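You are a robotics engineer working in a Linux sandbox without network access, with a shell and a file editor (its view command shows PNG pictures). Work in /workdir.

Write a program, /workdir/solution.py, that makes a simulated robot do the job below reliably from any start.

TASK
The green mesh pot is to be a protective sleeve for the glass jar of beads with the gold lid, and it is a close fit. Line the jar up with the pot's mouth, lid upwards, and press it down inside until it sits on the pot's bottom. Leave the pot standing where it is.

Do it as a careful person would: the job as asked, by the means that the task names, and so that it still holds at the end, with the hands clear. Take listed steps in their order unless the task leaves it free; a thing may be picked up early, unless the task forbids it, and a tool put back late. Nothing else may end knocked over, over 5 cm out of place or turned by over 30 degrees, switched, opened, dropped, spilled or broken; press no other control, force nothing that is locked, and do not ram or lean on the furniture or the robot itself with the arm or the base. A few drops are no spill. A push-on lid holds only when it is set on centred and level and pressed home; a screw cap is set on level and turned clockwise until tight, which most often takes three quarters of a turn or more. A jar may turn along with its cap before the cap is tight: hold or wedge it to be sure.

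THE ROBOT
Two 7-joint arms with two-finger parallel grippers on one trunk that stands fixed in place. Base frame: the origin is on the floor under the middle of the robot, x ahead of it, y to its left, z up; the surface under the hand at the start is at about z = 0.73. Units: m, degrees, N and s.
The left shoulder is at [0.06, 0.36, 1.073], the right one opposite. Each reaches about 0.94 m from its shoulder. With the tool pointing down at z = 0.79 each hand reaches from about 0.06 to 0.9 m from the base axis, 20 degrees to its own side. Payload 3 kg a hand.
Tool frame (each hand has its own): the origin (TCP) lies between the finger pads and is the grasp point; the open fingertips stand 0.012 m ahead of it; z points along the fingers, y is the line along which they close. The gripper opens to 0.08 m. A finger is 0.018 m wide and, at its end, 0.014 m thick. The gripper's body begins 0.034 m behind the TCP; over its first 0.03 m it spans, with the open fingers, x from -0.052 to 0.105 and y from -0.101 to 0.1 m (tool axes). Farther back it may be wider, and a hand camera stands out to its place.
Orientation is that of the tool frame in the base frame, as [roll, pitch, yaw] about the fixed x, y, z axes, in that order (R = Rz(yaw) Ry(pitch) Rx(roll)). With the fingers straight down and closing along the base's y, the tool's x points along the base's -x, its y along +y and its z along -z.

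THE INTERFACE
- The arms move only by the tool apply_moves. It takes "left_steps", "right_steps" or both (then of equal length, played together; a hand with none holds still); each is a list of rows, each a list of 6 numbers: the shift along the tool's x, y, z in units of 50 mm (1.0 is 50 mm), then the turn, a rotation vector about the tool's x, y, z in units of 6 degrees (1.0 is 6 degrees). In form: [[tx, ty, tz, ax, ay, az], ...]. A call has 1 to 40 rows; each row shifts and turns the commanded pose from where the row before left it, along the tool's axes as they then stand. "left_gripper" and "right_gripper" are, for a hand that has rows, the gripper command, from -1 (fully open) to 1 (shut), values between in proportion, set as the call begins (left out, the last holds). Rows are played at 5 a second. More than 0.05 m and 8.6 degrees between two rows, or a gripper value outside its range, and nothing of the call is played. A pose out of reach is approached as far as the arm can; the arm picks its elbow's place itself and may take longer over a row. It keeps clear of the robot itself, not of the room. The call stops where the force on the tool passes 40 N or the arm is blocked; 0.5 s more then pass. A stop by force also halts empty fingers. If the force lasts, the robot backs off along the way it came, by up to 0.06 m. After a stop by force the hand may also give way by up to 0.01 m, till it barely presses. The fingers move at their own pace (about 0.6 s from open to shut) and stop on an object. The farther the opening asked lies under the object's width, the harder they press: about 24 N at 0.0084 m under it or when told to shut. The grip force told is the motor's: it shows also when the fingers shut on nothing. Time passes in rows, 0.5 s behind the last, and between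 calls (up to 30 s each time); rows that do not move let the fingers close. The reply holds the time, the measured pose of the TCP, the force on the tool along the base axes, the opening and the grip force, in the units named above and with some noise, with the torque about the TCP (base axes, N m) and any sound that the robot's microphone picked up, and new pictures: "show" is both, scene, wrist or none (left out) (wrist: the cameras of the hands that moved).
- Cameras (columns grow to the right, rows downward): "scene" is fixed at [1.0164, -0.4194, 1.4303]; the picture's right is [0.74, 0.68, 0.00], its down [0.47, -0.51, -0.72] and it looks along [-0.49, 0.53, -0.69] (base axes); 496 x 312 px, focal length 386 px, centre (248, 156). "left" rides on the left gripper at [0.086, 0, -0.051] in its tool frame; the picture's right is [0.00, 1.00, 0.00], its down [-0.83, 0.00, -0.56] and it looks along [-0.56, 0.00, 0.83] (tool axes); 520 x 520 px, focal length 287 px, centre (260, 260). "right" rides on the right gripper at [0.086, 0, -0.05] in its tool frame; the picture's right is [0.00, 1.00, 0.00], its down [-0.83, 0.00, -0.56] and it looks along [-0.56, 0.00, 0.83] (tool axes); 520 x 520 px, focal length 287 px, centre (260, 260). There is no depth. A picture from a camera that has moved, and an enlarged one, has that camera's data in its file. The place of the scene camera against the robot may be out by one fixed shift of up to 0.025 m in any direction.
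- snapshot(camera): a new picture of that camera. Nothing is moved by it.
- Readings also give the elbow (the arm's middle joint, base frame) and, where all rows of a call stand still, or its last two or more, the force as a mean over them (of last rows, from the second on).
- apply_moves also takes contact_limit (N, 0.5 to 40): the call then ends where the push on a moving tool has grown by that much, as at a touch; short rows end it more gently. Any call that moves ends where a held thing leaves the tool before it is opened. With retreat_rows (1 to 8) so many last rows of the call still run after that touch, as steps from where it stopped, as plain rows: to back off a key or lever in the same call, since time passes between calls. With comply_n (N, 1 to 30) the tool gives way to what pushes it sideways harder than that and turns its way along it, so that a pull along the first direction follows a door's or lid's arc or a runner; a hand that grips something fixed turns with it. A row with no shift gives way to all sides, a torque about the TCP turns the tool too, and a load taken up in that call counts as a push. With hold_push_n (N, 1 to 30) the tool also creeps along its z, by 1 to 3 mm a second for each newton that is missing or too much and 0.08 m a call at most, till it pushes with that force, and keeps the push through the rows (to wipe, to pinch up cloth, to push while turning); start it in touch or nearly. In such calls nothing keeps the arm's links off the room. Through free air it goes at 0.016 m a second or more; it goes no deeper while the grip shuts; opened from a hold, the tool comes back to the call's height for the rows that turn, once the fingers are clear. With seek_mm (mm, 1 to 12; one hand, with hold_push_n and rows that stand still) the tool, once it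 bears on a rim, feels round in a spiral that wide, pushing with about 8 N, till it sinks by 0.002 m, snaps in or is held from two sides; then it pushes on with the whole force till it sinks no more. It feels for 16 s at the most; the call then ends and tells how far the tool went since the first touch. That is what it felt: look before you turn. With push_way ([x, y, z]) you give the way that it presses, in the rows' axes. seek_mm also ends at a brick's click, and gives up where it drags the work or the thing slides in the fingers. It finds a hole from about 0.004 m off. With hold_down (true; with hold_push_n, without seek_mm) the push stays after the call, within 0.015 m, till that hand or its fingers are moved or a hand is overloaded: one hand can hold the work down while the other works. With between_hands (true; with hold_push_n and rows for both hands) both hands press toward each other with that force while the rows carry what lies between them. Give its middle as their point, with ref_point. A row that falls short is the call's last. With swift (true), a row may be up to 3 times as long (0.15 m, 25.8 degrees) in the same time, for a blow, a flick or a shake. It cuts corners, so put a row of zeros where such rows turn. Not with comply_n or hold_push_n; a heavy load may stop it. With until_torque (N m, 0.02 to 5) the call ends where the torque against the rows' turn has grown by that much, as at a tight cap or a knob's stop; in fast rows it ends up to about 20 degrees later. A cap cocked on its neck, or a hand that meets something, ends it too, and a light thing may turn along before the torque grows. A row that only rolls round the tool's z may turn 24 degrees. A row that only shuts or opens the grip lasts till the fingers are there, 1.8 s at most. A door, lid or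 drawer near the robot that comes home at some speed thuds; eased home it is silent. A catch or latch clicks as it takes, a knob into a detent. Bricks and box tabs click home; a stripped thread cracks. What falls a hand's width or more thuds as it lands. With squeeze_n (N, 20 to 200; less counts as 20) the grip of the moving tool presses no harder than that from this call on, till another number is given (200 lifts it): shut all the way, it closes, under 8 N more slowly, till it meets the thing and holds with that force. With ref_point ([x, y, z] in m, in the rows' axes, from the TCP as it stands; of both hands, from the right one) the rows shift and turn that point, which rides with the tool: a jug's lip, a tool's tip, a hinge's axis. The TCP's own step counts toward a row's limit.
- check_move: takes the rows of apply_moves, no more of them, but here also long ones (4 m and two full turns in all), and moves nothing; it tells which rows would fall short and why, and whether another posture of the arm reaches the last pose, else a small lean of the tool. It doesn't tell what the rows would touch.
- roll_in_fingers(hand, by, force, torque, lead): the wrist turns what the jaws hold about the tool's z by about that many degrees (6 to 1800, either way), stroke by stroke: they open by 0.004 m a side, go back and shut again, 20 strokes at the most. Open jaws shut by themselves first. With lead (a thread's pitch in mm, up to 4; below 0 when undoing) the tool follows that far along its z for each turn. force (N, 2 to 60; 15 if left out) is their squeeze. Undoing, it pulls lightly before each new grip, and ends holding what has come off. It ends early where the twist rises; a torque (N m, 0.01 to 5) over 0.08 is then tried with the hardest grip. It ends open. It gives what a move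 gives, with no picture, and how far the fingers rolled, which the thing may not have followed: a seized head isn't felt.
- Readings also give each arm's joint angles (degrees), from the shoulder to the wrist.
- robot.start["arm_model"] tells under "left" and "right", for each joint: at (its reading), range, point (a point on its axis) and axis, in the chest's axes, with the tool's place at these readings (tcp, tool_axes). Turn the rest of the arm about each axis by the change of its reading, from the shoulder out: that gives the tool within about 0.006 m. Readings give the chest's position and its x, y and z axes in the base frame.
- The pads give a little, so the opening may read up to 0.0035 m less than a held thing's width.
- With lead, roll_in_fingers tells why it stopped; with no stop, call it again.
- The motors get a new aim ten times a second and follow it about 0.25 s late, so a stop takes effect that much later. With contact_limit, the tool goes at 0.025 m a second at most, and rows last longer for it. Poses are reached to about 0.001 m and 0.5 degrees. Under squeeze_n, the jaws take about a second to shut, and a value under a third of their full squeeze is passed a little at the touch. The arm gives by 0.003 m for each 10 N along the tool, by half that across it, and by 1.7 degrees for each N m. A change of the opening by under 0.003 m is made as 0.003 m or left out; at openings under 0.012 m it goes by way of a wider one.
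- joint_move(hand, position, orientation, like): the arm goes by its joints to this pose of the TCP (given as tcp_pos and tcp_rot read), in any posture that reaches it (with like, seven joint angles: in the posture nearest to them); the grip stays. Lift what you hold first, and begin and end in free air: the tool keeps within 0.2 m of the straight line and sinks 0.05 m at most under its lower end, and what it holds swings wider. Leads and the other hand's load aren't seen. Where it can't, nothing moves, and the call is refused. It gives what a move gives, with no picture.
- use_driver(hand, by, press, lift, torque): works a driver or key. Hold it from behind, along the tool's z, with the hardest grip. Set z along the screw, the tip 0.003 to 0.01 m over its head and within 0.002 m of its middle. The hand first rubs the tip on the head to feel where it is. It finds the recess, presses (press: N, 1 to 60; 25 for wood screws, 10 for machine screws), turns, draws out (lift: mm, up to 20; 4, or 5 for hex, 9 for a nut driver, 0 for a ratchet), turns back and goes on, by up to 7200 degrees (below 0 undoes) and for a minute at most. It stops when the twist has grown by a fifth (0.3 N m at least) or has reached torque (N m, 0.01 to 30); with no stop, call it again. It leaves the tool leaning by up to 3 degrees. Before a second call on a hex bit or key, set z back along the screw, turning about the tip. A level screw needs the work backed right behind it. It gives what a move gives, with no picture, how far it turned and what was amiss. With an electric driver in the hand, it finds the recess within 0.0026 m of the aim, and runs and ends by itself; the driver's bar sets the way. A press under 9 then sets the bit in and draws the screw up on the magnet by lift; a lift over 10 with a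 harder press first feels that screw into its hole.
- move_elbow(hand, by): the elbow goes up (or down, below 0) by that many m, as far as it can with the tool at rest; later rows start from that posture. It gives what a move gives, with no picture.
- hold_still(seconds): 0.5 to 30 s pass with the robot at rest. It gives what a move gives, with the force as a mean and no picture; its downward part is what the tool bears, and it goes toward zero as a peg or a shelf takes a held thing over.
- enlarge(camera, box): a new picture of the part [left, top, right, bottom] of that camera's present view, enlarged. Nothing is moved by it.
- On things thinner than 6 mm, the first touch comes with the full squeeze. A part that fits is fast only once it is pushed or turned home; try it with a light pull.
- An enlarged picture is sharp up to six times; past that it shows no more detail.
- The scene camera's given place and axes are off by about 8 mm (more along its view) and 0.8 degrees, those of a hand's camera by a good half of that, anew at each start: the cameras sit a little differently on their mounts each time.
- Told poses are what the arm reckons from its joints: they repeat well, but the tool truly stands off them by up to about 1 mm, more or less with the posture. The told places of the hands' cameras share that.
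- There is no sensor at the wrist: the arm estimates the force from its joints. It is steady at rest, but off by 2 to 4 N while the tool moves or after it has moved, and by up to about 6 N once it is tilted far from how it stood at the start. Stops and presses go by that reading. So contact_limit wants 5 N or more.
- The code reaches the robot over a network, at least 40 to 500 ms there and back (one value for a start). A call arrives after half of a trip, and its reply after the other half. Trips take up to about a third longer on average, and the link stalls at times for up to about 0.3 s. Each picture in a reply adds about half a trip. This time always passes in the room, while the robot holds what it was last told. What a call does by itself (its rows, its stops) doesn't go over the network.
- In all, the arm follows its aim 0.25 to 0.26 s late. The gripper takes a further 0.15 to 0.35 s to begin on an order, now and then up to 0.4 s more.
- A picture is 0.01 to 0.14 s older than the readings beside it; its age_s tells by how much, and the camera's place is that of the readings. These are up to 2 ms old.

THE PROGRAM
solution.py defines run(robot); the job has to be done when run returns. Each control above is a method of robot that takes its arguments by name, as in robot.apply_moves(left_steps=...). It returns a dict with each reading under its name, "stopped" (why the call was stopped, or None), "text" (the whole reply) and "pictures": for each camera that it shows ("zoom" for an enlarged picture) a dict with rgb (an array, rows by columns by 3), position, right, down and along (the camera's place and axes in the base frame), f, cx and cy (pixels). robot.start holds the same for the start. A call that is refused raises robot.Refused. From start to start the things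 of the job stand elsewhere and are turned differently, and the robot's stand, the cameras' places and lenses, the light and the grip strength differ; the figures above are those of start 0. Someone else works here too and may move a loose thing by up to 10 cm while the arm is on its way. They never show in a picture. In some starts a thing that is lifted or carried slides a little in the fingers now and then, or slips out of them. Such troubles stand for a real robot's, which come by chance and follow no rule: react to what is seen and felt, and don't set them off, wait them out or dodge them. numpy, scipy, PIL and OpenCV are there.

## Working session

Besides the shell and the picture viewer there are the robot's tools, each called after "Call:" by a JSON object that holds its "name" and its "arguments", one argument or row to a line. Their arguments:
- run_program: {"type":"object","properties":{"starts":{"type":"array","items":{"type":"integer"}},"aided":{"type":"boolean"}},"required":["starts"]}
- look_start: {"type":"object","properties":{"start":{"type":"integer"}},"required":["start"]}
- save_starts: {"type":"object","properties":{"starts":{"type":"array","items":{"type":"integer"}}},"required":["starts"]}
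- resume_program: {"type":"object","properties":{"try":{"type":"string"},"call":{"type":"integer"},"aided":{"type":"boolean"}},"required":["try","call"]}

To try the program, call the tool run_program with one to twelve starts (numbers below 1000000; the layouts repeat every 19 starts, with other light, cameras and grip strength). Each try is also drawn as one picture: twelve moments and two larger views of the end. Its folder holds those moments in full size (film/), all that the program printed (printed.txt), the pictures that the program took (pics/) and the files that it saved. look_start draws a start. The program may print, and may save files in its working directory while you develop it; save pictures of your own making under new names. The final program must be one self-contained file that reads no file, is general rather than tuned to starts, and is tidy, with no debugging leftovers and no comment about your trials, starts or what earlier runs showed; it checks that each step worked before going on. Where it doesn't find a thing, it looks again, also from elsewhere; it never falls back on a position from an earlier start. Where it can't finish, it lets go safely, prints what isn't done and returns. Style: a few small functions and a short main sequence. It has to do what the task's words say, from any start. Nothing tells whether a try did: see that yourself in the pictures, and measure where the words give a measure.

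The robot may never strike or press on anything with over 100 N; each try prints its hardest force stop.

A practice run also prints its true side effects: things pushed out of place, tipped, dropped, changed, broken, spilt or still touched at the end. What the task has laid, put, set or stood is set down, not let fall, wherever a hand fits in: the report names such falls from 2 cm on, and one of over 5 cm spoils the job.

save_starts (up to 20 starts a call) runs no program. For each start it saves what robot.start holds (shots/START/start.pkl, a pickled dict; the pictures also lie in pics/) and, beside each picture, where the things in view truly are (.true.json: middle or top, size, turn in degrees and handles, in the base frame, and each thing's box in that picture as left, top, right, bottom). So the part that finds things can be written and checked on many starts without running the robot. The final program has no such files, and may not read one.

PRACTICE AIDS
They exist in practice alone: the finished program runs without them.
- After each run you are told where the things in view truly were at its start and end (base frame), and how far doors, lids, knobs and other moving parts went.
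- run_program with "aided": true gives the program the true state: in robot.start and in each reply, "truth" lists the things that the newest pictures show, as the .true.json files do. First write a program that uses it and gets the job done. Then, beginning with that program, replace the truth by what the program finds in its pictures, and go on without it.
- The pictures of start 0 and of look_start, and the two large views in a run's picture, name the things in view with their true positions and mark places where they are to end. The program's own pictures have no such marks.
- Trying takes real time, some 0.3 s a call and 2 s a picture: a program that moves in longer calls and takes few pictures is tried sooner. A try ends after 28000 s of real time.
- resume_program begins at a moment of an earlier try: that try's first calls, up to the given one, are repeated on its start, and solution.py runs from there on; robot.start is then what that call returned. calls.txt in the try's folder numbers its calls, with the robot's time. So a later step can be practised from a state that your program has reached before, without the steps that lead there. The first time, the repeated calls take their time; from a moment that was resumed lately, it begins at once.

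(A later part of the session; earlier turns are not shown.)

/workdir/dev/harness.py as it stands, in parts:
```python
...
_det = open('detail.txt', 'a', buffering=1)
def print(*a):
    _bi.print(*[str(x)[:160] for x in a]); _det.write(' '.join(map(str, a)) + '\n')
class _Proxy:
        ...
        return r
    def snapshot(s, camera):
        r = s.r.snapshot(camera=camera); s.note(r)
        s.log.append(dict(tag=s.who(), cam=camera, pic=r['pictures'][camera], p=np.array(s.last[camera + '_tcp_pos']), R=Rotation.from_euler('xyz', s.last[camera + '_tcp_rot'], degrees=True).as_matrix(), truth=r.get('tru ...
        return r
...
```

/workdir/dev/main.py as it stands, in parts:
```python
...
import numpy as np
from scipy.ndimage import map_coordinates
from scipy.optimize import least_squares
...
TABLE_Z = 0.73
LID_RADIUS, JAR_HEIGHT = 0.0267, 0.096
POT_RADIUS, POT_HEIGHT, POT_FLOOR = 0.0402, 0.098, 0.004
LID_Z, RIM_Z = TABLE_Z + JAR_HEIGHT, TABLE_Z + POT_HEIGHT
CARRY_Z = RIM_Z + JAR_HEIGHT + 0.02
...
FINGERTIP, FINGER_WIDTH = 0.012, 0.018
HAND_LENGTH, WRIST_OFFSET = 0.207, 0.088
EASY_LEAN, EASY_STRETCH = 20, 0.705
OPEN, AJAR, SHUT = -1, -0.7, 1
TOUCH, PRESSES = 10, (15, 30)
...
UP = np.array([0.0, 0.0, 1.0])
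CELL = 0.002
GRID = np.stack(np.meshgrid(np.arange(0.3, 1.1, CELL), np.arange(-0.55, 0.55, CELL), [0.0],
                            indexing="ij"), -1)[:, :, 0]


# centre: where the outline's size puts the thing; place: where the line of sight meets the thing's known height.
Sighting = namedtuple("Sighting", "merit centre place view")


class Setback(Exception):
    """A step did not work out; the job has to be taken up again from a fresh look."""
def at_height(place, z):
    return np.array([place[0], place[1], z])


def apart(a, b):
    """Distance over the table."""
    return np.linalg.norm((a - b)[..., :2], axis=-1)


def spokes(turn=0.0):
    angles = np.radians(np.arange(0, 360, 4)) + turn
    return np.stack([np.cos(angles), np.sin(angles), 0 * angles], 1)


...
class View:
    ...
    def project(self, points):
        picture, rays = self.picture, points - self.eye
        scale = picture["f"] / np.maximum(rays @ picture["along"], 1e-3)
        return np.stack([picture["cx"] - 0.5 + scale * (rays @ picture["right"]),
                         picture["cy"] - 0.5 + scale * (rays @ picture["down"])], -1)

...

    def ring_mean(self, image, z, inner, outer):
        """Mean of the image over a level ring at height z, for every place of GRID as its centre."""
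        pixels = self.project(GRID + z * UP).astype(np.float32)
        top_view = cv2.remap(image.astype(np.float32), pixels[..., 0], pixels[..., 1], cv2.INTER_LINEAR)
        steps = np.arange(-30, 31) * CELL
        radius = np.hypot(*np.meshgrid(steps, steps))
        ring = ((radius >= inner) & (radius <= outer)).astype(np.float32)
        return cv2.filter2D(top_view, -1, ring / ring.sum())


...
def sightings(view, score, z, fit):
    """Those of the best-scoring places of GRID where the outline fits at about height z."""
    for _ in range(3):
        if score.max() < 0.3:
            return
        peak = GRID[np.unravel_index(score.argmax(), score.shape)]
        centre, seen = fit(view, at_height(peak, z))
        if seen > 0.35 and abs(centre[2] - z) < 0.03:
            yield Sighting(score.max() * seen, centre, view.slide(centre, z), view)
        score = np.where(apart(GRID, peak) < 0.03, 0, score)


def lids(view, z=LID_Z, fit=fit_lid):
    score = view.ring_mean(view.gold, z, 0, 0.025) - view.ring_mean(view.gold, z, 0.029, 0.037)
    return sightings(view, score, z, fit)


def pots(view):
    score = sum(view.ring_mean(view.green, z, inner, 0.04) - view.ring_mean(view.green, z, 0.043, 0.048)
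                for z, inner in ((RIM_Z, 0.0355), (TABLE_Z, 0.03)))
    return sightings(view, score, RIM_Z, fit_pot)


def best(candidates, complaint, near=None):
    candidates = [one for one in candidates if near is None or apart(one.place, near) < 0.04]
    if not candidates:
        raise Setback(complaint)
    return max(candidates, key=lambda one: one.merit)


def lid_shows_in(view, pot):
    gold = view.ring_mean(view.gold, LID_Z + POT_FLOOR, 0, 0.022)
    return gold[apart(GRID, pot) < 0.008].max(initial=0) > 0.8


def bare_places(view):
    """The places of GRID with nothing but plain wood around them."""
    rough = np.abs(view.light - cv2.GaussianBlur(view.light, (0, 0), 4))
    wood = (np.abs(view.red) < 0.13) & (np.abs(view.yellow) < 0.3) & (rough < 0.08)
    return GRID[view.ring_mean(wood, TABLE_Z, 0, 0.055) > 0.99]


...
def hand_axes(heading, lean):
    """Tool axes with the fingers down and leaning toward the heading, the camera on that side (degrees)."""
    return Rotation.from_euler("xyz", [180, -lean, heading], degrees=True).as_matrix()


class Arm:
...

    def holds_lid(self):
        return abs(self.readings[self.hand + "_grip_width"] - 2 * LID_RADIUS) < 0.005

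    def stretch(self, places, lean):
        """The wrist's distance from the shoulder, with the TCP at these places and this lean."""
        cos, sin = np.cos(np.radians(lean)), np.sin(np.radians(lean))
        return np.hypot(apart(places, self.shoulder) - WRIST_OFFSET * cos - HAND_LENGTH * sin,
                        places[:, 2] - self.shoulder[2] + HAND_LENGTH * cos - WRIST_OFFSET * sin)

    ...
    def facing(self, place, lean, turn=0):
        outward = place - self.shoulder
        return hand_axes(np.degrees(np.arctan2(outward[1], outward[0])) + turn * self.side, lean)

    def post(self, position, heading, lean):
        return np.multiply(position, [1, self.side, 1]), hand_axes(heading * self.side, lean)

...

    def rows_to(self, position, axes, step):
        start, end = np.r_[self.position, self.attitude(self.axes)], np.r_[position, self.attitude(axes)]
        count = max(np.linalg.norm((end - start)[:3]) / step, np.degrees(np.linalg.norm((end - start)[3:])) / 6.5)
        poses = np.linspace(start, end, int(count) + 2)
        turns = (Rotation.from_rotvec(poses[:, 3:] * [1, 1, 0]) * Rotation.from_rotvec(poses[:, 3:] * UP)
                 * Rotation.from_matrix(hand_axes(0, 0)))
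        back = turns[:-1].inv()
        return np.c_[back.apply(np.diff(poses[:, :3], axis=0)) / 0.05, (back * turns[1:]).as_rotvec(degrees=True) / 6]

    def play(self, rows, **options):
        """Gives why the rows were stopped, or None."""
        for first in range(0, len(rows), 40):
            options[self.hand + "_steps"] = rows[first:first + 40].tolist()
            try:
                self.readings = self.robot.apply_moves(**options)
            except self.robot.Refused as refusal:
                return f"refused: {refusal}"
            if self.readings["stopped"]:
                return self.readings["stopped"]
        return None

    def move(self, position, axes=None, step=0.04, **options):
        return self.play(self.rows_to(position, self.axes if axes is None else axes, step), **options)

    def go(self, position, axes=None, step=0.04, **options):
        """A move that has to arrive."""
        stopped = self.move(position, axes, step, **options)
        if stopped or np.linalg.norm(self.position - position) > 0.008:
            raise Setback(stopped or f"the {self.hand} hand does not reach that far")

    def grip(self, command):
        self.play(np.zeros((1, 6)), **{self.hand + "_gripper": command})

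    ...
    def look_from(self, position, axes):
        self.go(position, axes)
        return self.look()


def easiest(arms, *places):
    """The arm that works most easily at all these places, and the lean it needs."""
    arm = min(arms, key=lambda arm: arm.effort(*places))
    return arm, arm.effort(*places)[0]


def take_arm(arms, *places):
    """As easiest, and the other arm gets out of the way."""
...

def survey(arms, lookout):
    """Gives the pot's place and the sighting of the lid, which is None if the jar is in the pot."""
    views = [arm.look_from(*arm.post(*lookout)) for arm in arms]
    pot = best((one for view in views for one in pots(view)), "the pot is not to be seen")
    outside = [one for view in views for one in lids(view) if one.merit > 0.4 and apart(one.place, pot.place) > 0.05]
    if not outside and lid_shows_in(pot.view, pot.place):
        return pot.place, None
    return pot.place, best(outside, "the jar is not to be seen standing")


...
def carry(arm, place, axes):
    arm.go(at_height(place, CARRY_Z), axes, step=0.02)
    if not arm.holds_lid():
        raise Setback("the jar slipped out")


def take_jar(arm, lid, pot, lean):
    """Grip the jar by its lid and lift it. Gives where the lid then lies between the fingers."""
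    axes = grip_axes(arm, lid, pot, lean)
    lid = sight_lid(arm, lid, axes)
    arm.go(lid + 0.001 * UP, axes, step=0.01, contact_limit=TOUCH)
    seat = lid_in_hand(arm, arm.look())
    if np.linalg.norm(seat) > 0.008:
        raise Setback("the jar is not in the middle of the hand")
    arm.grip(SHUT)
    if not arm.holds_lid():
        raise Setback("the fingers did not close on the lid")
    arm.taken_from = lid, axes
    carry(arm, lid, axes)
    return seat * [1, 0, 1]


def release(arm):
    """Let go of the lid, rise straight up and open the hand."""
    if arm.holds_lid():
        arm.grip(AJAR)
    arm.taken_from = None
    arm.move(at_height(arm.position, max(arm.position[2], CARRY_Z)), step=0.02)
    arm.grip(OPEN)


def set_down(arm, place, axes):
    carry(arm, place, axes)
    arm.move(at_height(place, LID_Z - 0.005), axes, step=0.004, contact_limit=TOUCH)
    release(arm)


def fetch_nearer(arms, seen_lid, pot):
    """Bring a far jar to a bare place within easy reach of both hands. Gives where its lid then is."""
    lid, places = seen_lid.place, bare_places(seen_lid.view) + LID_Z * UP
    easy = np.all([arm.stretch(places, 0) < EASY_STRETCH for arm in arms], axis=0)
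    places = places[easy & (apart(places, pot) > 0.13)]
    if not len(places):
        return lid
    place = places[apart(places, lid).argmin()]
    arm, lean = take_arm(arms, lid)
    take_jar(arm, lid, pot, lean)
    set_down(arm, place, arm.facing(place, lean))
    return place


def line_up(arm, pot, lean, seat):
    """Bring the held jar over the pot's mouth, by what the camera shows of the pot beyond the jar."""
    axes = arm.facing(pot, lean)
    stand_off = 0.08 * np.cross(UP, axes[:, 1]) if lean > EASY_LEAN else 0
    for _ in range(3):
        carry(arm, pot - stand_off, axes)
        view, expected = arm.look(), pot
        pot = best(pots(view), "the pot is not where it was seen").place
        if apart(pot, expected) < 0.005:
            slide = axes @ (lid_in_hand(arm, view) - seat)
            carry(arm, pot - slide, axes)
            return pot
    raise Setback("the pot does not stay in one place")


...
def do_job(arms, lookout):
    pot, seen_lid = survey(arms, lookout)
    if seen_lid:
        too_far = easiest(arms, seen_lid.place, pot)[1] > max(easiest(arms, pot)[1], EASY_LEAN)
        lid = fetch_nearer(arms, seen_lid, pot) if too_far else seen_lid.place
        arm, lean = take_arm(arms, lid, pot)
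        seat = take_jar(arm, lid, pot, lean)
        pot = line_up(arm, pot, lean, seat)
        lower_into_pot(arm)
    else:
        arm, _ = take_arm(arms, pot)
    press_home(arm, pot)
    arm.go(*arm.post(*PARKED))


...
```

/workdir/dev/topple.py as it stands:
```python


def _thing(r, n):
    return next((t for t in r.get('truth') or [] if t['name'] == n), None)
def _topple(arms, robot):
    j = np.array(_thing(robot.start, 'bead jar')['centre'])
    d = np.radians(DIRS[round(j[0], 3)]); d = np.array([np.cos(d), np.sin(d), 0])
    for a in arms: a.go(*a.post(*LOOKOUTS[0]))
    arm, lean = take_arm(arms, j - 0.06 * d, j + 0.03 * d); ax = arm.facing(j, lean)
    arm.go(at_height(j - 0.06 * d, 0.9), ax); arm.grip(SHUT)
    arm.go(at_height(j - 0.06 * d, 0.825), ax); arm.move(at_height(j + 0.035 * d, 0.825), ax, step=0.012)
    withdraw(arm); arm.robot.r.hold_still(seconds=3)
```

```bash
cd /workdir && grep -o "^False 0.826 [0-9]* [0-9]* .\{0,120\}" runs/003_start3/printed.txt | head -8; grep -h CAL runs/01[35]*/detail.txt | head -30 | cut -c1-30 | tr '\n' ' '; cp dev/main.py dev/main_v2.py; python - <<'E'
s=open('/workdir/dev/main.py').read()
def rep(a,b):
    global s
    assert s.count(a)==1,(s.count(a),a)
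    s=s.replace(a,b)
rep("from scipy.ndimage import map_coordinates","from scipy.ndimage import distance_transform_edt, map_coordinates")
rep("LID_RADIUS, JAR_HEIGHT = 0.0267, 0.096","JAR_RADIUS, LID_RADIUS, JAR_HEIGHT = 0.032, 0.0267, 0.096")
rep("LID_Z, RIM_Z = TABLE_Z + JAR_HEIGHT, TABLE_Z + POT_HEIGHT","LID_Z, RIM_Z, LYING_Z = TABLE_Z + JAR_HEIGHT, TABLE_Z + POT_HEIGHT, TABLE_Z + JAR_RADIUS")
rep('''GRID = np.stack(np.meshgrid(np.arange(0.3, 1.1, CELL), np.arange(-0.55, 0.55, CELL), [0.0],
                            indexing="ij"), -1)[:, :, 0]

''','''GRID = np.mgrid[0.3:1.1:CELL, -0.55:0.55:CELL, 0:1][..., 0].transpose(1, 2, 0)
PATCH = CELL * np.mgrid[-30:31, -30:31, 0:1][..., 0].transpose(1, 2, 0)
''')
rep('''Sighting = namedtuple("Sighting", "merit centre place view")
''','''Sighting = namedtuple("Sighting", "merit centre place view")
# place: the jar's middle; axis: the way from its foot to its lid.
LyingJar = namedtuple("LyingJar", "merit place axis")
''')
rep('''    def ring_mean(self, image, z, inner, outer):
        """Mean of the image over a level ring at height z, for every place of GRID as its centre."""
        pixels = self.project(GRID + z * UP).astype(np.float32)
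        top_view = cv2.remap(image.astype(np.float32), pixels[..., 0], pixels[..., 1], cv2.INTER_LINEAR)
        steps = np.arange(-30, 31) * CELL
        radius = np.hypot(*np.meshgrid(steps, steps))
        ring = ((radius >= inner) & (radius <= outer)).astype(np.float32)
        return cv2.filter2D(top_view, -1, ring / ring.sum())
''','''    def from_above(self, image, z):
        """The image laid out over GRID at height z."""
        pixels = self.project(GRID + z * UP).astype(np.float32)
        return cv2.remap(image.astype(np.float32), pixels[..., 0], pixels[..., 1], cv2.INTER_LINEAR)

    def ring_mean(self, image, z, inner, outer):
        """Mean of the image over a level ring at height z, for every place of GRID as its centre."""
        ring = (apart(PATCH, 0) >= inner) & (apart(PATCH, 0) <= outer)
        return cv2.filter2D(self.from_above(image, z), -1, ring / ring.sum())
''')
rep('''def best(candidates,''','''def lying_jars(view):
    """Matches of a jar on its side: a patch of its shape, less red than the wood and golden at the narrow end."""
    greyer = np.clip((-0.04 - view.red) / 0.06, 0, 1) * (1 - view.green)
    hues = [view.from_above(hue, LYING_Z) for hue in (greyer, view.gold, np.clip(view.yellow / 0.2, -1, 1))]
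    for axis in spokes()[::2]:
        along, across = PATCH @ axis, PATCH @ np.cross(UP, axis)
        gap = np.maximum(np.abs(along) - 0.051, np.abs(across) - np.interp(along, [0.018, 0.03], [JAR_RADIUS, LID_RADIUS]))
        inside, outside, lid, foot = (part / part.sum() for part in (
            (gap < 0) & (gap > -0.015), (gap > 0) & (gap < 0.01),
            (gap < -0.003) & (along > 0.037), (gap < -0.003) & (along < -0.037)))
        weights = 0.7 * (inside - outside), 0.2 * lid, 0.1 * (lid - foot)
        score = sum(cv2.filter2D(hue, -1, weight) for hue, weight in zip(hues, weights))
        if score.max() > 0.55:
            yield LyingJar(score.max(), at_height(peak_of(score), LYING_Z), axis)


def best(candidates,''')
rep('''        peak = GRID[np.unravel_index(score.argmax(), score.shape)]
''','''        peak = peak_of(score)
''')
rep('''def spokes(turn''','''def heading_of(direction):
    return np.degrees(np.arctan2(direction[1], direction[0]))


def peak_of(score):
    return GRID[np.unravel_index(score.argmax(), score.shape)]


def spokes(turn''')
rep('''def bare_places(view):
    """The places of GRID with nothing but plain wood around them."""
    rough = np.abs(view.light - cv2.GaussianBlur(view.light, (0, 0), 4))
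    wood = (np.abs(view.red) < 0.13) & (np.abs(view.yellow) < 0.3) & (rough < 0.08)
    return GRID[view.ring_mean(wood, TABLE_Z, 0, 0.055) > 0.99]
''','''def bare_wood(view):
    rough = np.abs(view.light - cv2.GaussianBlur(view.light, (0, 0), 4))
    wood = (np.abs(view.red) < 0.13) & (np.abs(view.yellow) < 0.3) & (rough < 0.08)
    return view.ring_mean(wood, TABLE_Z, 0, 0.005) > 0.7
''')
rep('''    def holds_lid(self):
        return abs(self.readings[self.hand + "_grip_width"] - 2 * LID_RADIUS) < 0.005
''','''    def holds_jar(self):
        return 2 * LID_RADIUS - 0.005 < self.readings[self.hand + "_grip_width"] < 2 * JAR_RADIUS + 0.002
''')
s=s.replace("holds_lid","holds_jar")
rep("places[:, 2] - self.shoulder[2]","places[..., 2] - self.shoulder[2]")
rep('''        outward = place - self.shoulder
        return hand_axes(np.degrees(np.arctan2(outward[1], outward[0])) + turn * self.side, lean)
''','''        return hand_axes(heading_of(place - self.shoulder) + turn * self.side, lean)
''')
rep('''    def rows_to(self, position, axes, step):''','''    def rows_to(self, position, axes, step, turn=6.5):''')
rep("np.linalg.norm((end - start)[3:])) / 6.5)","np.linalg.norm((end - start)[3:])) / turn)")
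rep('''    def play(self, rows''','''    def reaches(self, position, axes):
        rows = self.rows_to(position, axes, 0.04, turn=15)
        return f"{self.hand} hand would fall short" not in self.robot.check_move(**{self.hand + "_steps": rows.tolist()})

    def play(self, rows''')
rep('''def survey(arms, lookout):
    """Gives the pot's place and the sighting of the lid, which is None if the jar is in the pot."""
    views = [arm.look_from(*arm.post(*lookout)) for arm in arms]
    pot = best((one for view in views for one in pots(view)), "the pot is not to be seen")
    outside = [one for view in views for one in lids(view) if one.merit > 0.4 and apart(one.place, pot.place) > 0.05]
    if not outside and lid_shows_in(pot.view, pot.place):
        return pot.place, None
    return pot.place, best(outside, "the jar is not to be seen standing")
''','''def survey(arms, views):
    """Gives the places of the pot and of the standing jar's lid; the latter is None if the jar is in the pot."""
    pot = best((one for view in views for one in pots(view)), "the pot is not to be seen")
    outside = [one for view in views for one in lids(view) if one.merit > 0.4 and apart(one.place, pot.place) > 0.05]
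    if outside:
        return pot.place, max(outside, key=lambda one: one.merit).place
    if lid_shows_in(pot.view, pot.place):
        return pot.place, None
    right_jar(arms, views, pot.place)
    raise Setback("the jar had fallen over")


def free_place(arms, views, pot):
    """The place with the most bare table around it that all these arms reach with ease."""
    room = CELL * distance_transform_edt(np.any([bare_wood(view) for view in views], axis=0))
    easy = np.all([arm.stretch(GRID + LYING_Z * UP, 0) < EASY_STRETCH - 0.03 for arm in arms], axis=0)
    room = np.minimum(room, apart(GRID, pot) - 0.09) * easy
    if room.max() < 0.05:
        raise Setback("there is no free place for the jar")
    return peak_of(room)
''')
rep('''    arm.grip(SHUT)
    if not arm.holds_jar():
        raise Setback("the fingers did not close on the lid")
    arm.taken_from = lid, axes
    carry(arm, lid, axes)
    return''','''    lift(arm, lid, axes)
    return''')
rep('''def take_jar(''','''def lift(arm, place, axes):
    arm.grip(SHUT)
    if not arm.holds_jar():
        raise Setback("the fingers did not close on the jar")
    arm.taken_from = place, axes
    carry(arm, place, axes)


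def take_jar(''')
rep('''"""Let go of the lid, rise''','''"""Let go of the jar, rise''')
rep("arm.move(at_height(place, LID_Z - 0.005), axes, step=0.004","arm.move(place - 0.015 * UP, axes, step=0.004")
a=s.index("def fetch_nearer("); b=s.index("def line_up(")
s=s[:a]+'''def fetch_nearer(arms, views, lid, pot):
    """Bring a far jar within easy reach of both hands. Gives where its lid then is."""
    place = at_height(free_place(arms, views, pot), LID_Z)
    arm, lean = take_arm(arms, lid)
    take_jar(arm, lid, pot, lean)
    set_down(arm, place, arm.facing(place, lean))
    return place


def lying_grip(arm, jar, pot):
    """A grip on an end of the lying jar, clear of the pot; for choice slantwise on the lid, which can stand it up."""
    for lean, roll in ((45, 0), (20, 20), (20, -20), (0, 30), (0, -30)):
        for end in (jar.axis, -jar.axis):
            place = jar.place + (JAR_HEIGHT / 2 - 0.006) * end
            axes = Rotation.from_rotvec(roll * end, degrees=True).as_matrix() @ hand_axes(heading_of(-end), lean)
            body = [place + axes @ (0, y, -z) for y in np.linspace(-0.1, 0.1, 5) for z in (0.034, 0.08, 0.125)]
            if apart(np.array(body), pot).min() > POT_RADIUS + 0.035 and arm.reaches(place, axes):
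                return place, axes, lean, lean == 45 and end is jar.axis
    raise Setback("the lying jar cannot be gripped")


def right_jar(arms, views, pot):
    """Stand a jar up that lies on its side; where it lies badly for that, lay it down in a better place first."""
    jar = best((one for view in views for one in lying_jars(view)), "the jar is not to be seen")
    arm, _ = take_arm(arms, jar.place)
    free = free_place([arm], views, pot)
    axes = arm.facing(jar.place, CAMERA_DOWN)
    view = arm.look_from(jar.place + 0.2 * UP - axes @ CAMERA, axes)
    jar = best(lying_jars(view), "the jar is not where it was seen", near=jar.place)
    place, axes, lean, stands = lying_grip(arm, jar, pot)
    arm.go(at_height(arm.position, CARRY_Z))
    arm.go(at_height(place - 0.05 * axes[:, 2], CARRY_Z), axes)
    arm.go(place - 0.05 * axes[:, 2], axes, step=0.01, contact_limit=TOUCH)
    arm.go(place, axes, step=0.005, contact_limit=TOUCH)
    lift(arm, place, axes)
    if stands:
        set_down(arm, at_height(free, LID_Z), arm.facing(free, lean - 90, turn=90))
    else:
        set_down(arm, at_height(free, LYING_Z), arm.facing(free, lean, turn=90))


'''+s[b:]
rep('''HAND_LENGTH, WRIST_OFFSET = 0.207, 0.088
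''','''HAND_LENGTH, WRIST_OFFSET = 0.207, 0.088
CAMERA, CAMERA_DOWN = (0.086, 0, -0.051), 34
''')
rep('''    pot, seen_lid = survey(arms, lookout)
    if seen_lid:
        too_far = easiest(arms, seen_lid.place, pot)[1] > max(easiest(arms, pot)[1], EASY_LEAN)
        lid = fetch_nearer(arms, seen_lid, pot) if too_far else seen_lid.place
''','''    views = [arm.look_from(*arm.post(*lookout)) for arm in arms]
    pot, lid = survey(arms, views)
    if lid is not None:
        if easiest(arms, lid, pot)[1] > max(easiest(arms, pot)[1], EASY_LEAN):
            lid = fetch_nearer(arms, views, lid, pot)
''')
open('/workdir/dev/main.py','w').write(s)
E
python -c "
import sys; sys.path.insert(0,'dev'); import main as M, main_v2 as O, numpy as np
print(M.GRID.shape,O.GRID.shape,np.abs(M.GRID-O.GRID).max(),M.PATCH.shape)"
```

```text
False 0.826 0 2 left hand would fall short: row 9, 10, 11, 12, 13, 14, 15, 16, 17, 18, 19, 20, 21, 22, 23, 24, 25, 26, 27, 28, 29, 30, 3
False 0.826 10 2 left hand would fall short: row 16, 17, 18, 19, 20, 21, 22, 23, 24, 25, 26, 27, 28, 29, 30, 31, 32, 33 (row 16: the arm 
False 0.826 20 2 left hand would fall short: row 22, 23, 24, 25, 26, 27, 28, 29, 30, 31, 32, 33 (row 22: the arm is stretched; short by 0
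False 0.826 30 2 left hand would fall short: row 26, 27, 28, 29, 30, 31, 32, 33 (row 26: the arm is stretched; short by 0.004 m and 0.0 d
False 0.826 40 2 left hand would fall short: row 29, 30, 31, 32, 33 (row 29: the arm is stretched; short by 0.004 m and 0.0 degrees; no c
False 0.826 50 2 left hand would fall short: row 30, 31, 32, 33 (row 30: the arm is stretched; short by 0.003 m and 0.0 degrees; no clear
False 0.826 60 3 left hand would fall short: row 30, 31, 32, 33, 34 (row 30: joint 2 at its end (1 is at the shoulder); short by 0.005 m 
   CAL [4.9 0.7 0.8] [ 0.5876     CAL [4.3 0.6 1.3] [ 0.7377     CAL [-1.  -2.1  1.6] [0.565    CAL [-1.7 -1.9  2.1] [0.753    CAL [-1.6 -1.9  2. ] [0.753    CAL [-1.9 -1.8  2.3] [0.753    CAL [-1.7 -2.1  2.2] [0.753    CAL [-1.9 -2.   2.2] [0.753    CAL [-0.9  0.5  3.2] [0.806    CAL [-0.8  0.1  2.3] [0.713    CAL [-1.   0.1  2.2] [0.712    CAL [-4.   0.3 -0.1] [0.901 (400, 550, 3) (400, 550, 3) 8.881784197001252e-16 (61, 61, 3)
```

```bash
cd /workdir && sed -i 's/np.mgrid\[-30:31, -30:31, 0:1\]/np.mgrid[-37:38, -37:38, 0:1]/' dev/main.py && cat > dev/e9.py <<'E'
DIRS={0.778:0,0.548:-60,0.749:100,0.901:90,0.692:-90,0.557:30,0.69:-30,0.718:150,0.897:-90,0.587:120,0.565:-100,0.773:20,0.722:80,0.822:30,0.805:-15,0.789:-90,0.703:45,0.836:-45,0.712:160}
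_run0 = _run
def _run(robot):
    arms = [Arm(robot, "left"), Arm(robot, "right")]
    _topple(arms, robot)
    robot.start = {**robot.start, **robot.last}
    _det.write('=== toppled\n')
    _run0(robot)
_lg = lying_grip
def lying_grip(arm, jar, pot):
    _det.write('   LYING %s\n' % (jar,))
    r = _lg(arm, jar, pot); _det.write('   GRIP %s %s lean %s stands %s\n' % (np.round(r[0], 3), np.round(r[1][:, 2], 2), r[2], r[3])); return r
_fp = free_place
def free_place(*a):
    r = _fp(*a); _det.write('   FREE %s\n' % np.round(r, 3)); return r
ATTEMPTS = 6
E
python - <<'E'
s=open('/workdir/dev/harness.py').read()
if 'check_move' not in s:
    s=s.replace("    def snapshot(s, camera):","""    def check_move(s, **k):
        r = s.r.check_move(**k); _det.write('   CHECK %s\\n' % r['text'][:200]); return r
    def snapshot(s, camera):""")
    open('/workdir/dev/harness.py','w').write(s)
E
cat dev/main.py dev/harness.py dev/topple.py dev/e9.py > solution.py
```

```text
(no output)
```

Call:
{"name": "run_program", "arguments": {
  "starts": [57,59,61,63],
  "aided": true
}}

```text
start 57: the program ran to its end; ended at 270 s after 115 calls; force stops 0; side effects: none; picture: runs/020_start57/film.png
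truly, at the start (base frame, m): bead jar middle [0.778, 0.176, 0.776], turned 168.0 degrees; hook pot middle [0.768, -0.121, 0.779], turned -142.0 degrees; lid middle [0.778, 0.176, 0.819], turned 168.0 degrees; woven pouch middle [0.715, -0.376, 0.748]; pressing board middle [0.675, 0.44, 0.741], turned -90.0 degrees; gold strap middle [0.734, -0.402, 0.76]; gold strap end middle [0.62, -0.388, 0.732]; gold ribbon middle [0.777, -0.258, 0.731]; woven pouch middle [0.643, -0.497, 0.747]; ribbon spool middle [0.856, -0.243, 0.765], turned 32.0 degrees; crochet hook middle [0.81, -0.217, 0.732], turned -90.0 degrees; leather tag middle [0.855, 0.194, 0.731], turned -82.0 degrees
truly, at the end (base frame, m): bead jar middle [0.772, -0.121, 0.78], turned 28.0 degrees; hook pot middle [0.768, -0.121, 0.779], turned -142.0 degrees; woven pouch middle [0.643, -0.497, 0.747]; gold strap end middle [0.62, -0.388, 0.732]; pressing board middle [0.675, 0.44, 0.741], turned -90.0 degrees; gold strap middle [0.734, -0.402, 0.76]; woven pouch middle [0.715, -0.376, 0.748]
truly, parts that move: eyelet press ram slides from 0 (shut) to 22 (open) mm: -0 at the start, -0 to -0 on the way, -0 at the end; eyelet press lever turns from 0 (shut) to 40 (open) degrees: -0 at the start, -0 to -0 on the way, -0 at the end
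Setback: the jar had fallen over.
Setback: the jar had fallen over.
Done: the jar sits on the pot's bottom, lid upwards.

start 59: the program ran to its end; ended at 316 s after 136 calls; force stops 0; side effects: none; picture: runs/020_start59/film.png
truly, at the start (base frame, m): bead jar middle [0.749, 0.053, 0.776], turned -71.0 degrees; hook pot middle [0.796, -0.071, 0.779], turned 107.0 degrees; lid middle [0.749, 0.053, 0.819], turned -71.0 degrees; gold strap end middle [0.67, -0.388, 0.732]; pressing board middle [0.725, 0.44, 0.741], turned -90.0 degrees; woven pouch middle [0.765, -0.376, 0.748]; gold ribbon middle [0.827, -0.258, 0.731]; gold strap middle [0.784, -0.402, 0.76]; crochet hook middle [0.86, -0.217, 0.732], turned -90.0 degrees
truly, at the end (base frame, m): bead jar middle [0.793, -0.07, 0.78], turned 97.0 degrees; hook pot middle [0.796, -0.071, 0.779], turned 107.0 degrees; woven pouch middle [0.693, -0.497, 0.747]; gold strap end middle [0.67, -0.388, 0.732]; pressing board middle [0.725, 0.44, 0.741], turned -90.0 degrees
Setback: the jar had fallen over.
Setback: the jar had fallen over.
Done: the jar sits on the pot's bottom, lid upwards.

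start 61: the program ran to its end; ended at 328 s after 115 calls; force stops 0; side effects: none; picture: runs/020_start61/film.png
truly, at the start (base frame, m): bead jar middle [0.692, 0.177, 0.776], turned -104.0 degrees; hook pot middle [0.598, -0.082, 0.779], turned -15.0 degrees; lid middle [0.692, 0.177, 0.819], turned -104.0 degrees; woven pouch middle [0.715, -0.376, 0.748]; gold strap middle [0.734, -0.402, 0.76]; gold strap end middle [0.62, -0.388, 0.732]; pressing board middle [0.675, 0.44, 0.741], turned -90.0 degrees; gold ribbon middle [0.777, -0.258, 0.731]; woven pouch middle [0.643, -0.497, 0.747]; ribbon spool middle [0.856, -0.243, 0.765], turned 32.0 degrees; crochet hook middle [0.81, -0.216, 0.732], turned -90.0 degrees; rainbow yarn hank middle [0.907, -0.333, 0.737], turned -90.0 degrees
truly, at the end (base frame, m): bead jar middle [0.605, 0.199, 0.77], turned 34.0 degrees; hook pot middle [0.598, -0.082, 0.779], turned -15.0 degrees; woven pouch middle [0.643, -0.497, 0.747]; lid middle [0.619, 0.238, 0.779], turned 34.0 degrees; gold strap end middle [0.62, -0.388, 0.732]; pressing board middle [0.675, 0.44, 0.741], turned -90.0 degrees; gold strap middle [0.734, -0.402, 0.76]; woven pouch middle [0.715, -0.376, 0.748]
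truly, parts that move: eyelet press ram slides from 0 (shut) to 22 (open) mm: -0 at the start, -0 to -0 on the way, -0 at the end
Setback: the jar had fallen over.
Setback: the jar is not to be seen.
Setback: the jar is not where it was seen.
Setback: the jar is not to be seen.
Setback: the jar is not to be seen.
Setback: stopped in row 11 (left hand): the force on the tool changed by as much as was asked; the commanded pose now lies on the row's line, as far along as th
Not done: the jar is not seated in the pot.

start 63: the program ran to its end; ended at 273 s after 119 calls; force stops 0; side effects: bead jar was not pressed home; picture: runs/020_start63/film.png
truly, at the start (base frame, m): bead jar middle [0.69, 0.04, 0.776], turned 27.0 degrees; hook pot middle [0.637, -0.064, 0.779], turned 84.0 degrees; lid middle [0.69, 0.04, 0.819], turned 27.0 degrees; gold strap end middle [0.57, -0.388, 0.732]; woven pouch middle [0.665, -0.376, 0.748]; gold ribbon middle [0.727, -0.258, 0.731]; gold strap middle [0.684, -0.402, 0.76]; crochet hook middle [0.76, -0.217, 0.732], turned -90.0 degrees; pressing board middle [0.625, 0.44, 0.741], turned -90.0 degrees; ribbon spool middle [0.806, -0.243, 0.765], turned 32.0 degrees; woven pouch middle [0.593, -0.497, 0.747]; leather tag middle [0.805, 0.194, 0.731], turned -82.0 degrees; weaving comb middle [0.876, -0.248, 0.732], turned -90.0 degrees
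truly, at the end (base frame, m): bead jar middle [0.761, 0.013, 0.762], turned 64.0 degrees; hook pot middle [0.637, -0.064, 0.779], turned 84.0 degrees; woven pouch middle [0.593, -0.497, 0.747]; gold strap middle [0.684, -0.402, 0.76]; pressing board middle [0.625, 0.44, 0.741], turned -90.0 degrees; gold strap end middle [0.57, -0.388, 0.732]; woven pouch middle [0.665, -0.376, 0.748]
truly, parts that move: eyelet press lever turns from 0 (shut) to 40 (open) degrees: -0 at the start, -0 to -0 on the way, -0 at the end; eyelet press ram slides from 0 (shut) to 22 (open) mm: -0 at the start, -0 to -0 on the way, -0 at the end
Setback: the lying jar cannot be gripped.
Setback: the lying jar cannot be gripped.
Setback: the jar is not to be seen.
Setback: the lying jar cannot be gripped.
Setback: the lying jar cannot be gripped.
Setback: the jar is not to be seen.
Not done: the jar is not seated in the pot.
```

```bash
cd /workdir && for s in 61 63; do echo "== $s"; sed -n '/=== toppled/,$p' runs/020_start$s/detail.txt | grep -v -E "hook pot|GOERR|look_from|look/" | uniq | cut -c1-230 | head -42; done
```

```text
== 61
=== toppled
      truth bead jar [0.685, 0.102, 0.762] tilt 90
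  58.1 r go/_go2/take_arm n7 [0.5503, -0.42, 1.1501] [180.0, -20.4, 0.3] F[-0.3, 1.4, 1.1] w0.0799 
   FREE [0.592 0.17  0.   ]
      truth bead jar [0.685, 0.102, 0.762] tilt 90
   LYING LyingJar(merit=np.float32(0.7029853), place=array([0.684, 0.092, 0.762]), axis=array([-0.10452846, -0.9945219 ,  0.        ]))
   CHECK every row is in reach
   GRIP [0.688 0.134 0.762] [-0.07 -0.7  -0.71] lean 45 stands False
  71.0 l go/_go2/right_jar n2 [0.6452, 0.1331, 0.9442] [179.9, -33.9, -21.4] F[-2.1, -0.7, -1.2] w0.0798 
  79.7 l go/_go2/right_jar n40 [0.6878, 0.1654, 0.9437] [-152.4, -31.7, -135.6] F[0.0, -0.8, -0.1] w0.0798 
  81.4 l go/_go2/right_jar n5 [0.6933, 0.1698, 0.9438] [-179.9, -44.8, -95.9] F[0.9, 0.6, -0.2] w0.0798 
  88.0 l go/_go2/right_jar n15 [0.6917, 0.1674, 0.7973] [-180.0, -45.3, -96.1] F[0.6, 0.1, 1.3] w0.0798 
  90.6 l go/_go2/right_jar n10 [0.6878, 0.1336, 0.7621] [-179.9, -45.0, -95.9] F[1.7, 0.1, 1.5] w0.0798 
  92.5 l grip/lift/right_jar/survey n1 [0.6877, 0.134, 0.7618] [-180.0, -45.0, -95.8] F[1.4, -0.2, 1.4] w0.0636 
  95.3 l go/_go2/carry n10 [0.6883, 0.1337, 0.9444] [-180.0, -45.0, -95.8] F[0.9, -0.8, -2.3] w0.0629 
 102.6 l go/_go2/carry n33 [0.5927, 0.1693, 0.943] [179.7, -45.1, 70.4] F[-0.5, 0.1, -1.9] w0.0629 
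 111.3 l set_down/right_jar/survey n40 [0.5921, 0.1698, 0.7861] [-179.7, -45.4, 70.1] F[-0.5, -1.3, 2.0] w0.0623 
 113.5 l set_down/right_jar/survey n10 [0.5917, 0.1698, 0.7655] [-179.5, -45.3, 70.1] F[-1.3, -0.5, 0.7] w0.0617 stopped in row 7 (left hand): the force on the tool changed by as much as was asked; the c
 115.1 l grip/release/set_down/right_jar n1 [0.5925, 0.1705, 0.7655] [-179.5, -45.3, 70.1] F[-0.8, -0.3, 0.4] w0.0678 
 117.6 l release/set_down/right_jar n9 [0.5922, 0.1708, 0.9446] [-179.5, -45.2, 70.1] F[0.0, 0.8, -0.6] w0.0678 
 118.9 l grip/release/set_down/right_jar n1 [0.5923, 0.1709, 0.9444] [-179.5, -45.3, 70.1] F[-0.1, 0.8, -0.7] w0.0797 
Setback: the jar had fallen over.
 119.8 l release/withdraw n1 [0.5923, 0.1709, 0.9444] [-179.5, -45.3, 70.1] F[0.1, 0.8, -0.5] w0.0797 
 120.7 l grip/release/withdraw n1 [0.5923, 0.1709, 0.9444] [-179.5, -45.3, 70.1] F[0.1, 0.7, -0.6] w0.0797 
 124.0 l withdraw n13 [0.5502, 0.4204, 1.1487] [179.5, -19.9, -0.1] F[-1.1, -0.9, -1.1] w0.0797 
 124.9 r release/withdraw n1 [0.5503, -0.4198, 1.1507] [179.9, -20.3, 0.3] F[-0.9, 0.0, -0.3] w0.0799 
 125.8 r grip/release/withdraw n1 [0.5503, -0.4197, 1.1507] [179.9, -20.3, 0.3] F[-0.7, -0.1, -0.2] w0.0799 
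 126.7 r withdraw n1 [0.5504, -0.4197, 1.1496] [179.9, -20.3, 0.3] F[-0.2, -0.3, 0.1] w0.0799 
      truth bead jar [0.605, 0.199, 0.77] tilt 78
Setback: the jar is not to be seen.
 150.5 l release/withdraw n1 [0.7208, 0.1608, 1.0787] [180.0, -34.8, -19.5] F[-1.1, -0.9, -1.1] w0.0797 
 151.4 l grip/release/withdraw n1 [0.7208, 0.1608, 1.0787] [180.0, -34.8, -19.5] F[-1.4, -0.9, -1.2] w0.0797 
 153.7 l withdraw n8 [0.551, 0.4206, 1.1509] [-180.0, -20.2, -0.3] F[-0.9, -1.7, -0.7] w0.0797 
 154.6 r release/withdraw n1 [0.7207, -0.1614, 1.0795] [-179.7, -34.9, 19.4] F[0.0, -0.6, 2.0] w0.0799 
 155.5 r grip/release/withdraw n1 [0.7207, -0.1613, 1.0795] [-179.7, -34.9, 19.4] F[0.0, -0.8, 2.1] w0.0799 
 157.8 r withdraw n8 [0.5501, -0.4199, 1.1514] [-179.9, -20.0, 0.4] F[-1.4, -1.6, 0.6] w0.0799 
      truth bead jar [0.605, 0.199, 0.77] tilt 78
 180.7 r go/_go2/take_arm n6 [0.5496, -0.4202, 1.1508] [-179.9, -20.1, 0.1] F[-1.3, 0.7, 0.7] w0.0799 
   FREE [0.706 0.092 0.   ]
      truth bead jar [0.605, 0.199, 0.77] tilt 78
Setback: the jar is not where it was seen.
 193.4 l release/withdraw n4 [0.5652, 0.2079, 0.9438] [179.9, -34.3, -16.8] F[-2.1, -1.3, -1.7] w0.0797 
== 63
=== toppled
      truth bead jar [0.761, 0.013, 0.762] tilt 90
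  60.4 r go/_go2/take_arm n7 [0.5492, -0.4201, 1.1495] [-179.7, -20.3, -0.3] F[0.0, 2.4, 1.7] w0.08 
   FREE [0.582 0.134 0.   ]
      truth bead jar [0.761, 0.013, 0.762] tilt 90
   LYING LyingJar(merit=np.float32(0.72420675), place=array([0.764, 0.018, 0.762]), axis=array([ 0.91354546, -0.40673664,  0.        ]))
   CHECK left hand would fall short: row 8, 9, 10, 11, 12, 13, 14 (row 8: the arm is stretched; short by 0.01 m and 14.0 degrees; no clear posture reaches the last pose from here)
   CHECK left hand would fall short: row 9, 10, 11, 12, 13 (row 9: the arm is stretched; short by 0.007 m and 7.0 degrees; no clear posture reaches the last pose from here)
   CHECK left hand would fall short: row 9, 10, 11, 12, 13 (row 9: the arm is stretched; short by 0.005 m and 7.0 degrees; no clear posture reaches the last pose from here)
   CHECK left hand would fall short: row 12, 13 (row 12: the arm is stretched; short by 0.013 m and 15.0 degrees; no clear posture reaches the last pose from here)
   CHECK left hand would fall short: row 12, 13 (row 12: the arm is stretched; short by 0.01 m and 14.0 degrees; no clear posture reaches the last pose from here)
Setback: the lying jar cannot be gripped.
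  74.5 l release/withdraw n4 [0.7308, 0.0319, 0.944] [179.7, -34.0, -25.9] F[0.2, 0.5, -1.7] w0.08 
  75.4 l grip/release/withdraw n1 [0.73, 0.0318, 0.9442] [179.8, -34.0, -26.0] F[-0.4, 1.1, -0.8] w0.08 
  78.6 l withdraw n12 [0.55, 0.4203, 1.1508] [179.8, -20.0, 0.3] F[-1.2, 0.6, -1.0] w0.08 
  79.5 r release/withdraw n1 [0.5493, -0.4199, 1.1495] [-179.9, -20.2, -0.2] F[-1.8, 0.5, -0.2] w0.08 
  80.3 r grip/release/withdraw n1 [0.5493, -0.4198, 1.1496] [-179.9, -20.2, -0.2] F[-1.8, 0.5, -0.2] w0.08 
  81.2 r withdraw n1 [0.5501, -0.4205, 1.1493] [-179.8, -20.2, -0.2] F[-1.6, 1.4, -0.4] w0.08 
      truth bead jar [0.761, 0.013, 0.762] tilt 90
 107.0 r go/_go2/take_arm n8 [0.5507, -0.4202, 1.1491] [179.9, -20.2, 0.3] F[0.1, 1.5, 0.8] w0.08 
   FREE [0.594 0.134 0.   ]
      truth bead jar [0.761, 0.013, 0.762] tilt 90
   LYING LyingJar(merit=np.float32(0.7149028), place=array([0.764, 0.018, 0.762]), axis=array([ 0.91354546, -0.40673664,  0.        ]))
   CHECK left hand would fall short: row 8, 9, 10, 11, 12, 13, 14 (row 8: the arm is stretched; short by 0.01 m and 13.0 degrees; no clear posture reaches the last pose from here)
   CHECK left hand would fall short: row 9, 10, 11, 12, 13 (row 9: the arm is stretched; short by 0.006 m and 7.0 degrees; no clear posture reaches the last pose from here)
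   CHECK left hand would fall short: row 9, 10, 11, 12, 13 (row 9: the arm is stretched; short by 0.005 m and 6.0 degrees; no clear posture reaches the last pose from here)
   CHECK left hand would fall short: row 12, 13 (row 12: the arm is stretched; short by 0.013 m and 15.0 degrees; no clear posture reaches the last pose from here)
   CHECK left hand would fall short: row 12, 13 (row 12: the arm is stretched; short by 0.01 m and 14.0 degrees; no clear posture reaches the last pose from here)
Setback: the lying jar cannot be gripped.
 120.5 l release/withdraw n4 [0.7272, 0.0329, 0.9434] [179.8, -33.8, -26.1] F[0.5, 0.0, -0.1] w0.08 
 121.3 l grip/release/withdraw n1 [0.7272, 0.0327, 0.9437] [179.8, -33.9, -26.1] F[0.8, 0.1, 0.0] w0.08 
 124.4 l withdraw n12 [0.5482, 0.4189, 1.1509] [180.0, -20.1, 0.1] F[0.5, 0.5, -1.2] w0.08 
 125.3 r release/withdraw n1 [0.5509, -0.4203, 1.1494] [179.8, -20.1, 0.3] F[-0.2, 1.6, -1.2] w0.08 
 126.2 r grip/release/withdraw n1 [0.5509, -0.4204, 1.1494] [179.8, -20.1, 0.3] F[-0.2, 1.7, -1.2] w0.08 
 127.2 r withdraw n1 [0.5501, -0.4198, 1.151] [-179.7, -20.0, -0.3] F[0.2, 1.5, -1.6] w0.08 
      truth bead jar [0.761, 0.013, 0.762] tilt 90
Setback: the jar is not to be seen.
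 149.2 l release/withdraw n1 [0.5807, 0.2398, 1.0998] [-179.9, -19.9, -34.8] F[-1.2, 1.4, -0.5] w0.08 
 150.1 l grip/release/withdraw n1 [0.5807, 0.2398, 1.0998] [-179.9, -19.9, -34.8] F[-1.1, 1.4, -0.5] w0.08 
 152.1 l withdraw n6 [0.5504, 0.4208, 1.1506] [-180.0, -19.8, -0.3] F[-0.6, 0.0, -0.9] w0.08 
 152.9 r release/withdraw n1 [0.5798, -0.2402, 1.099] [-179.9, -20.0, 35.1] F[-1.0, -0.3, 0.4] w0.08 
 153.8 r grip/release/withdraw n1 [0.5798, -0.2402, 1.099] [-179.9, -20.0, 35.1] F[-1.0, -0.3, 0.5] w0.08 
```

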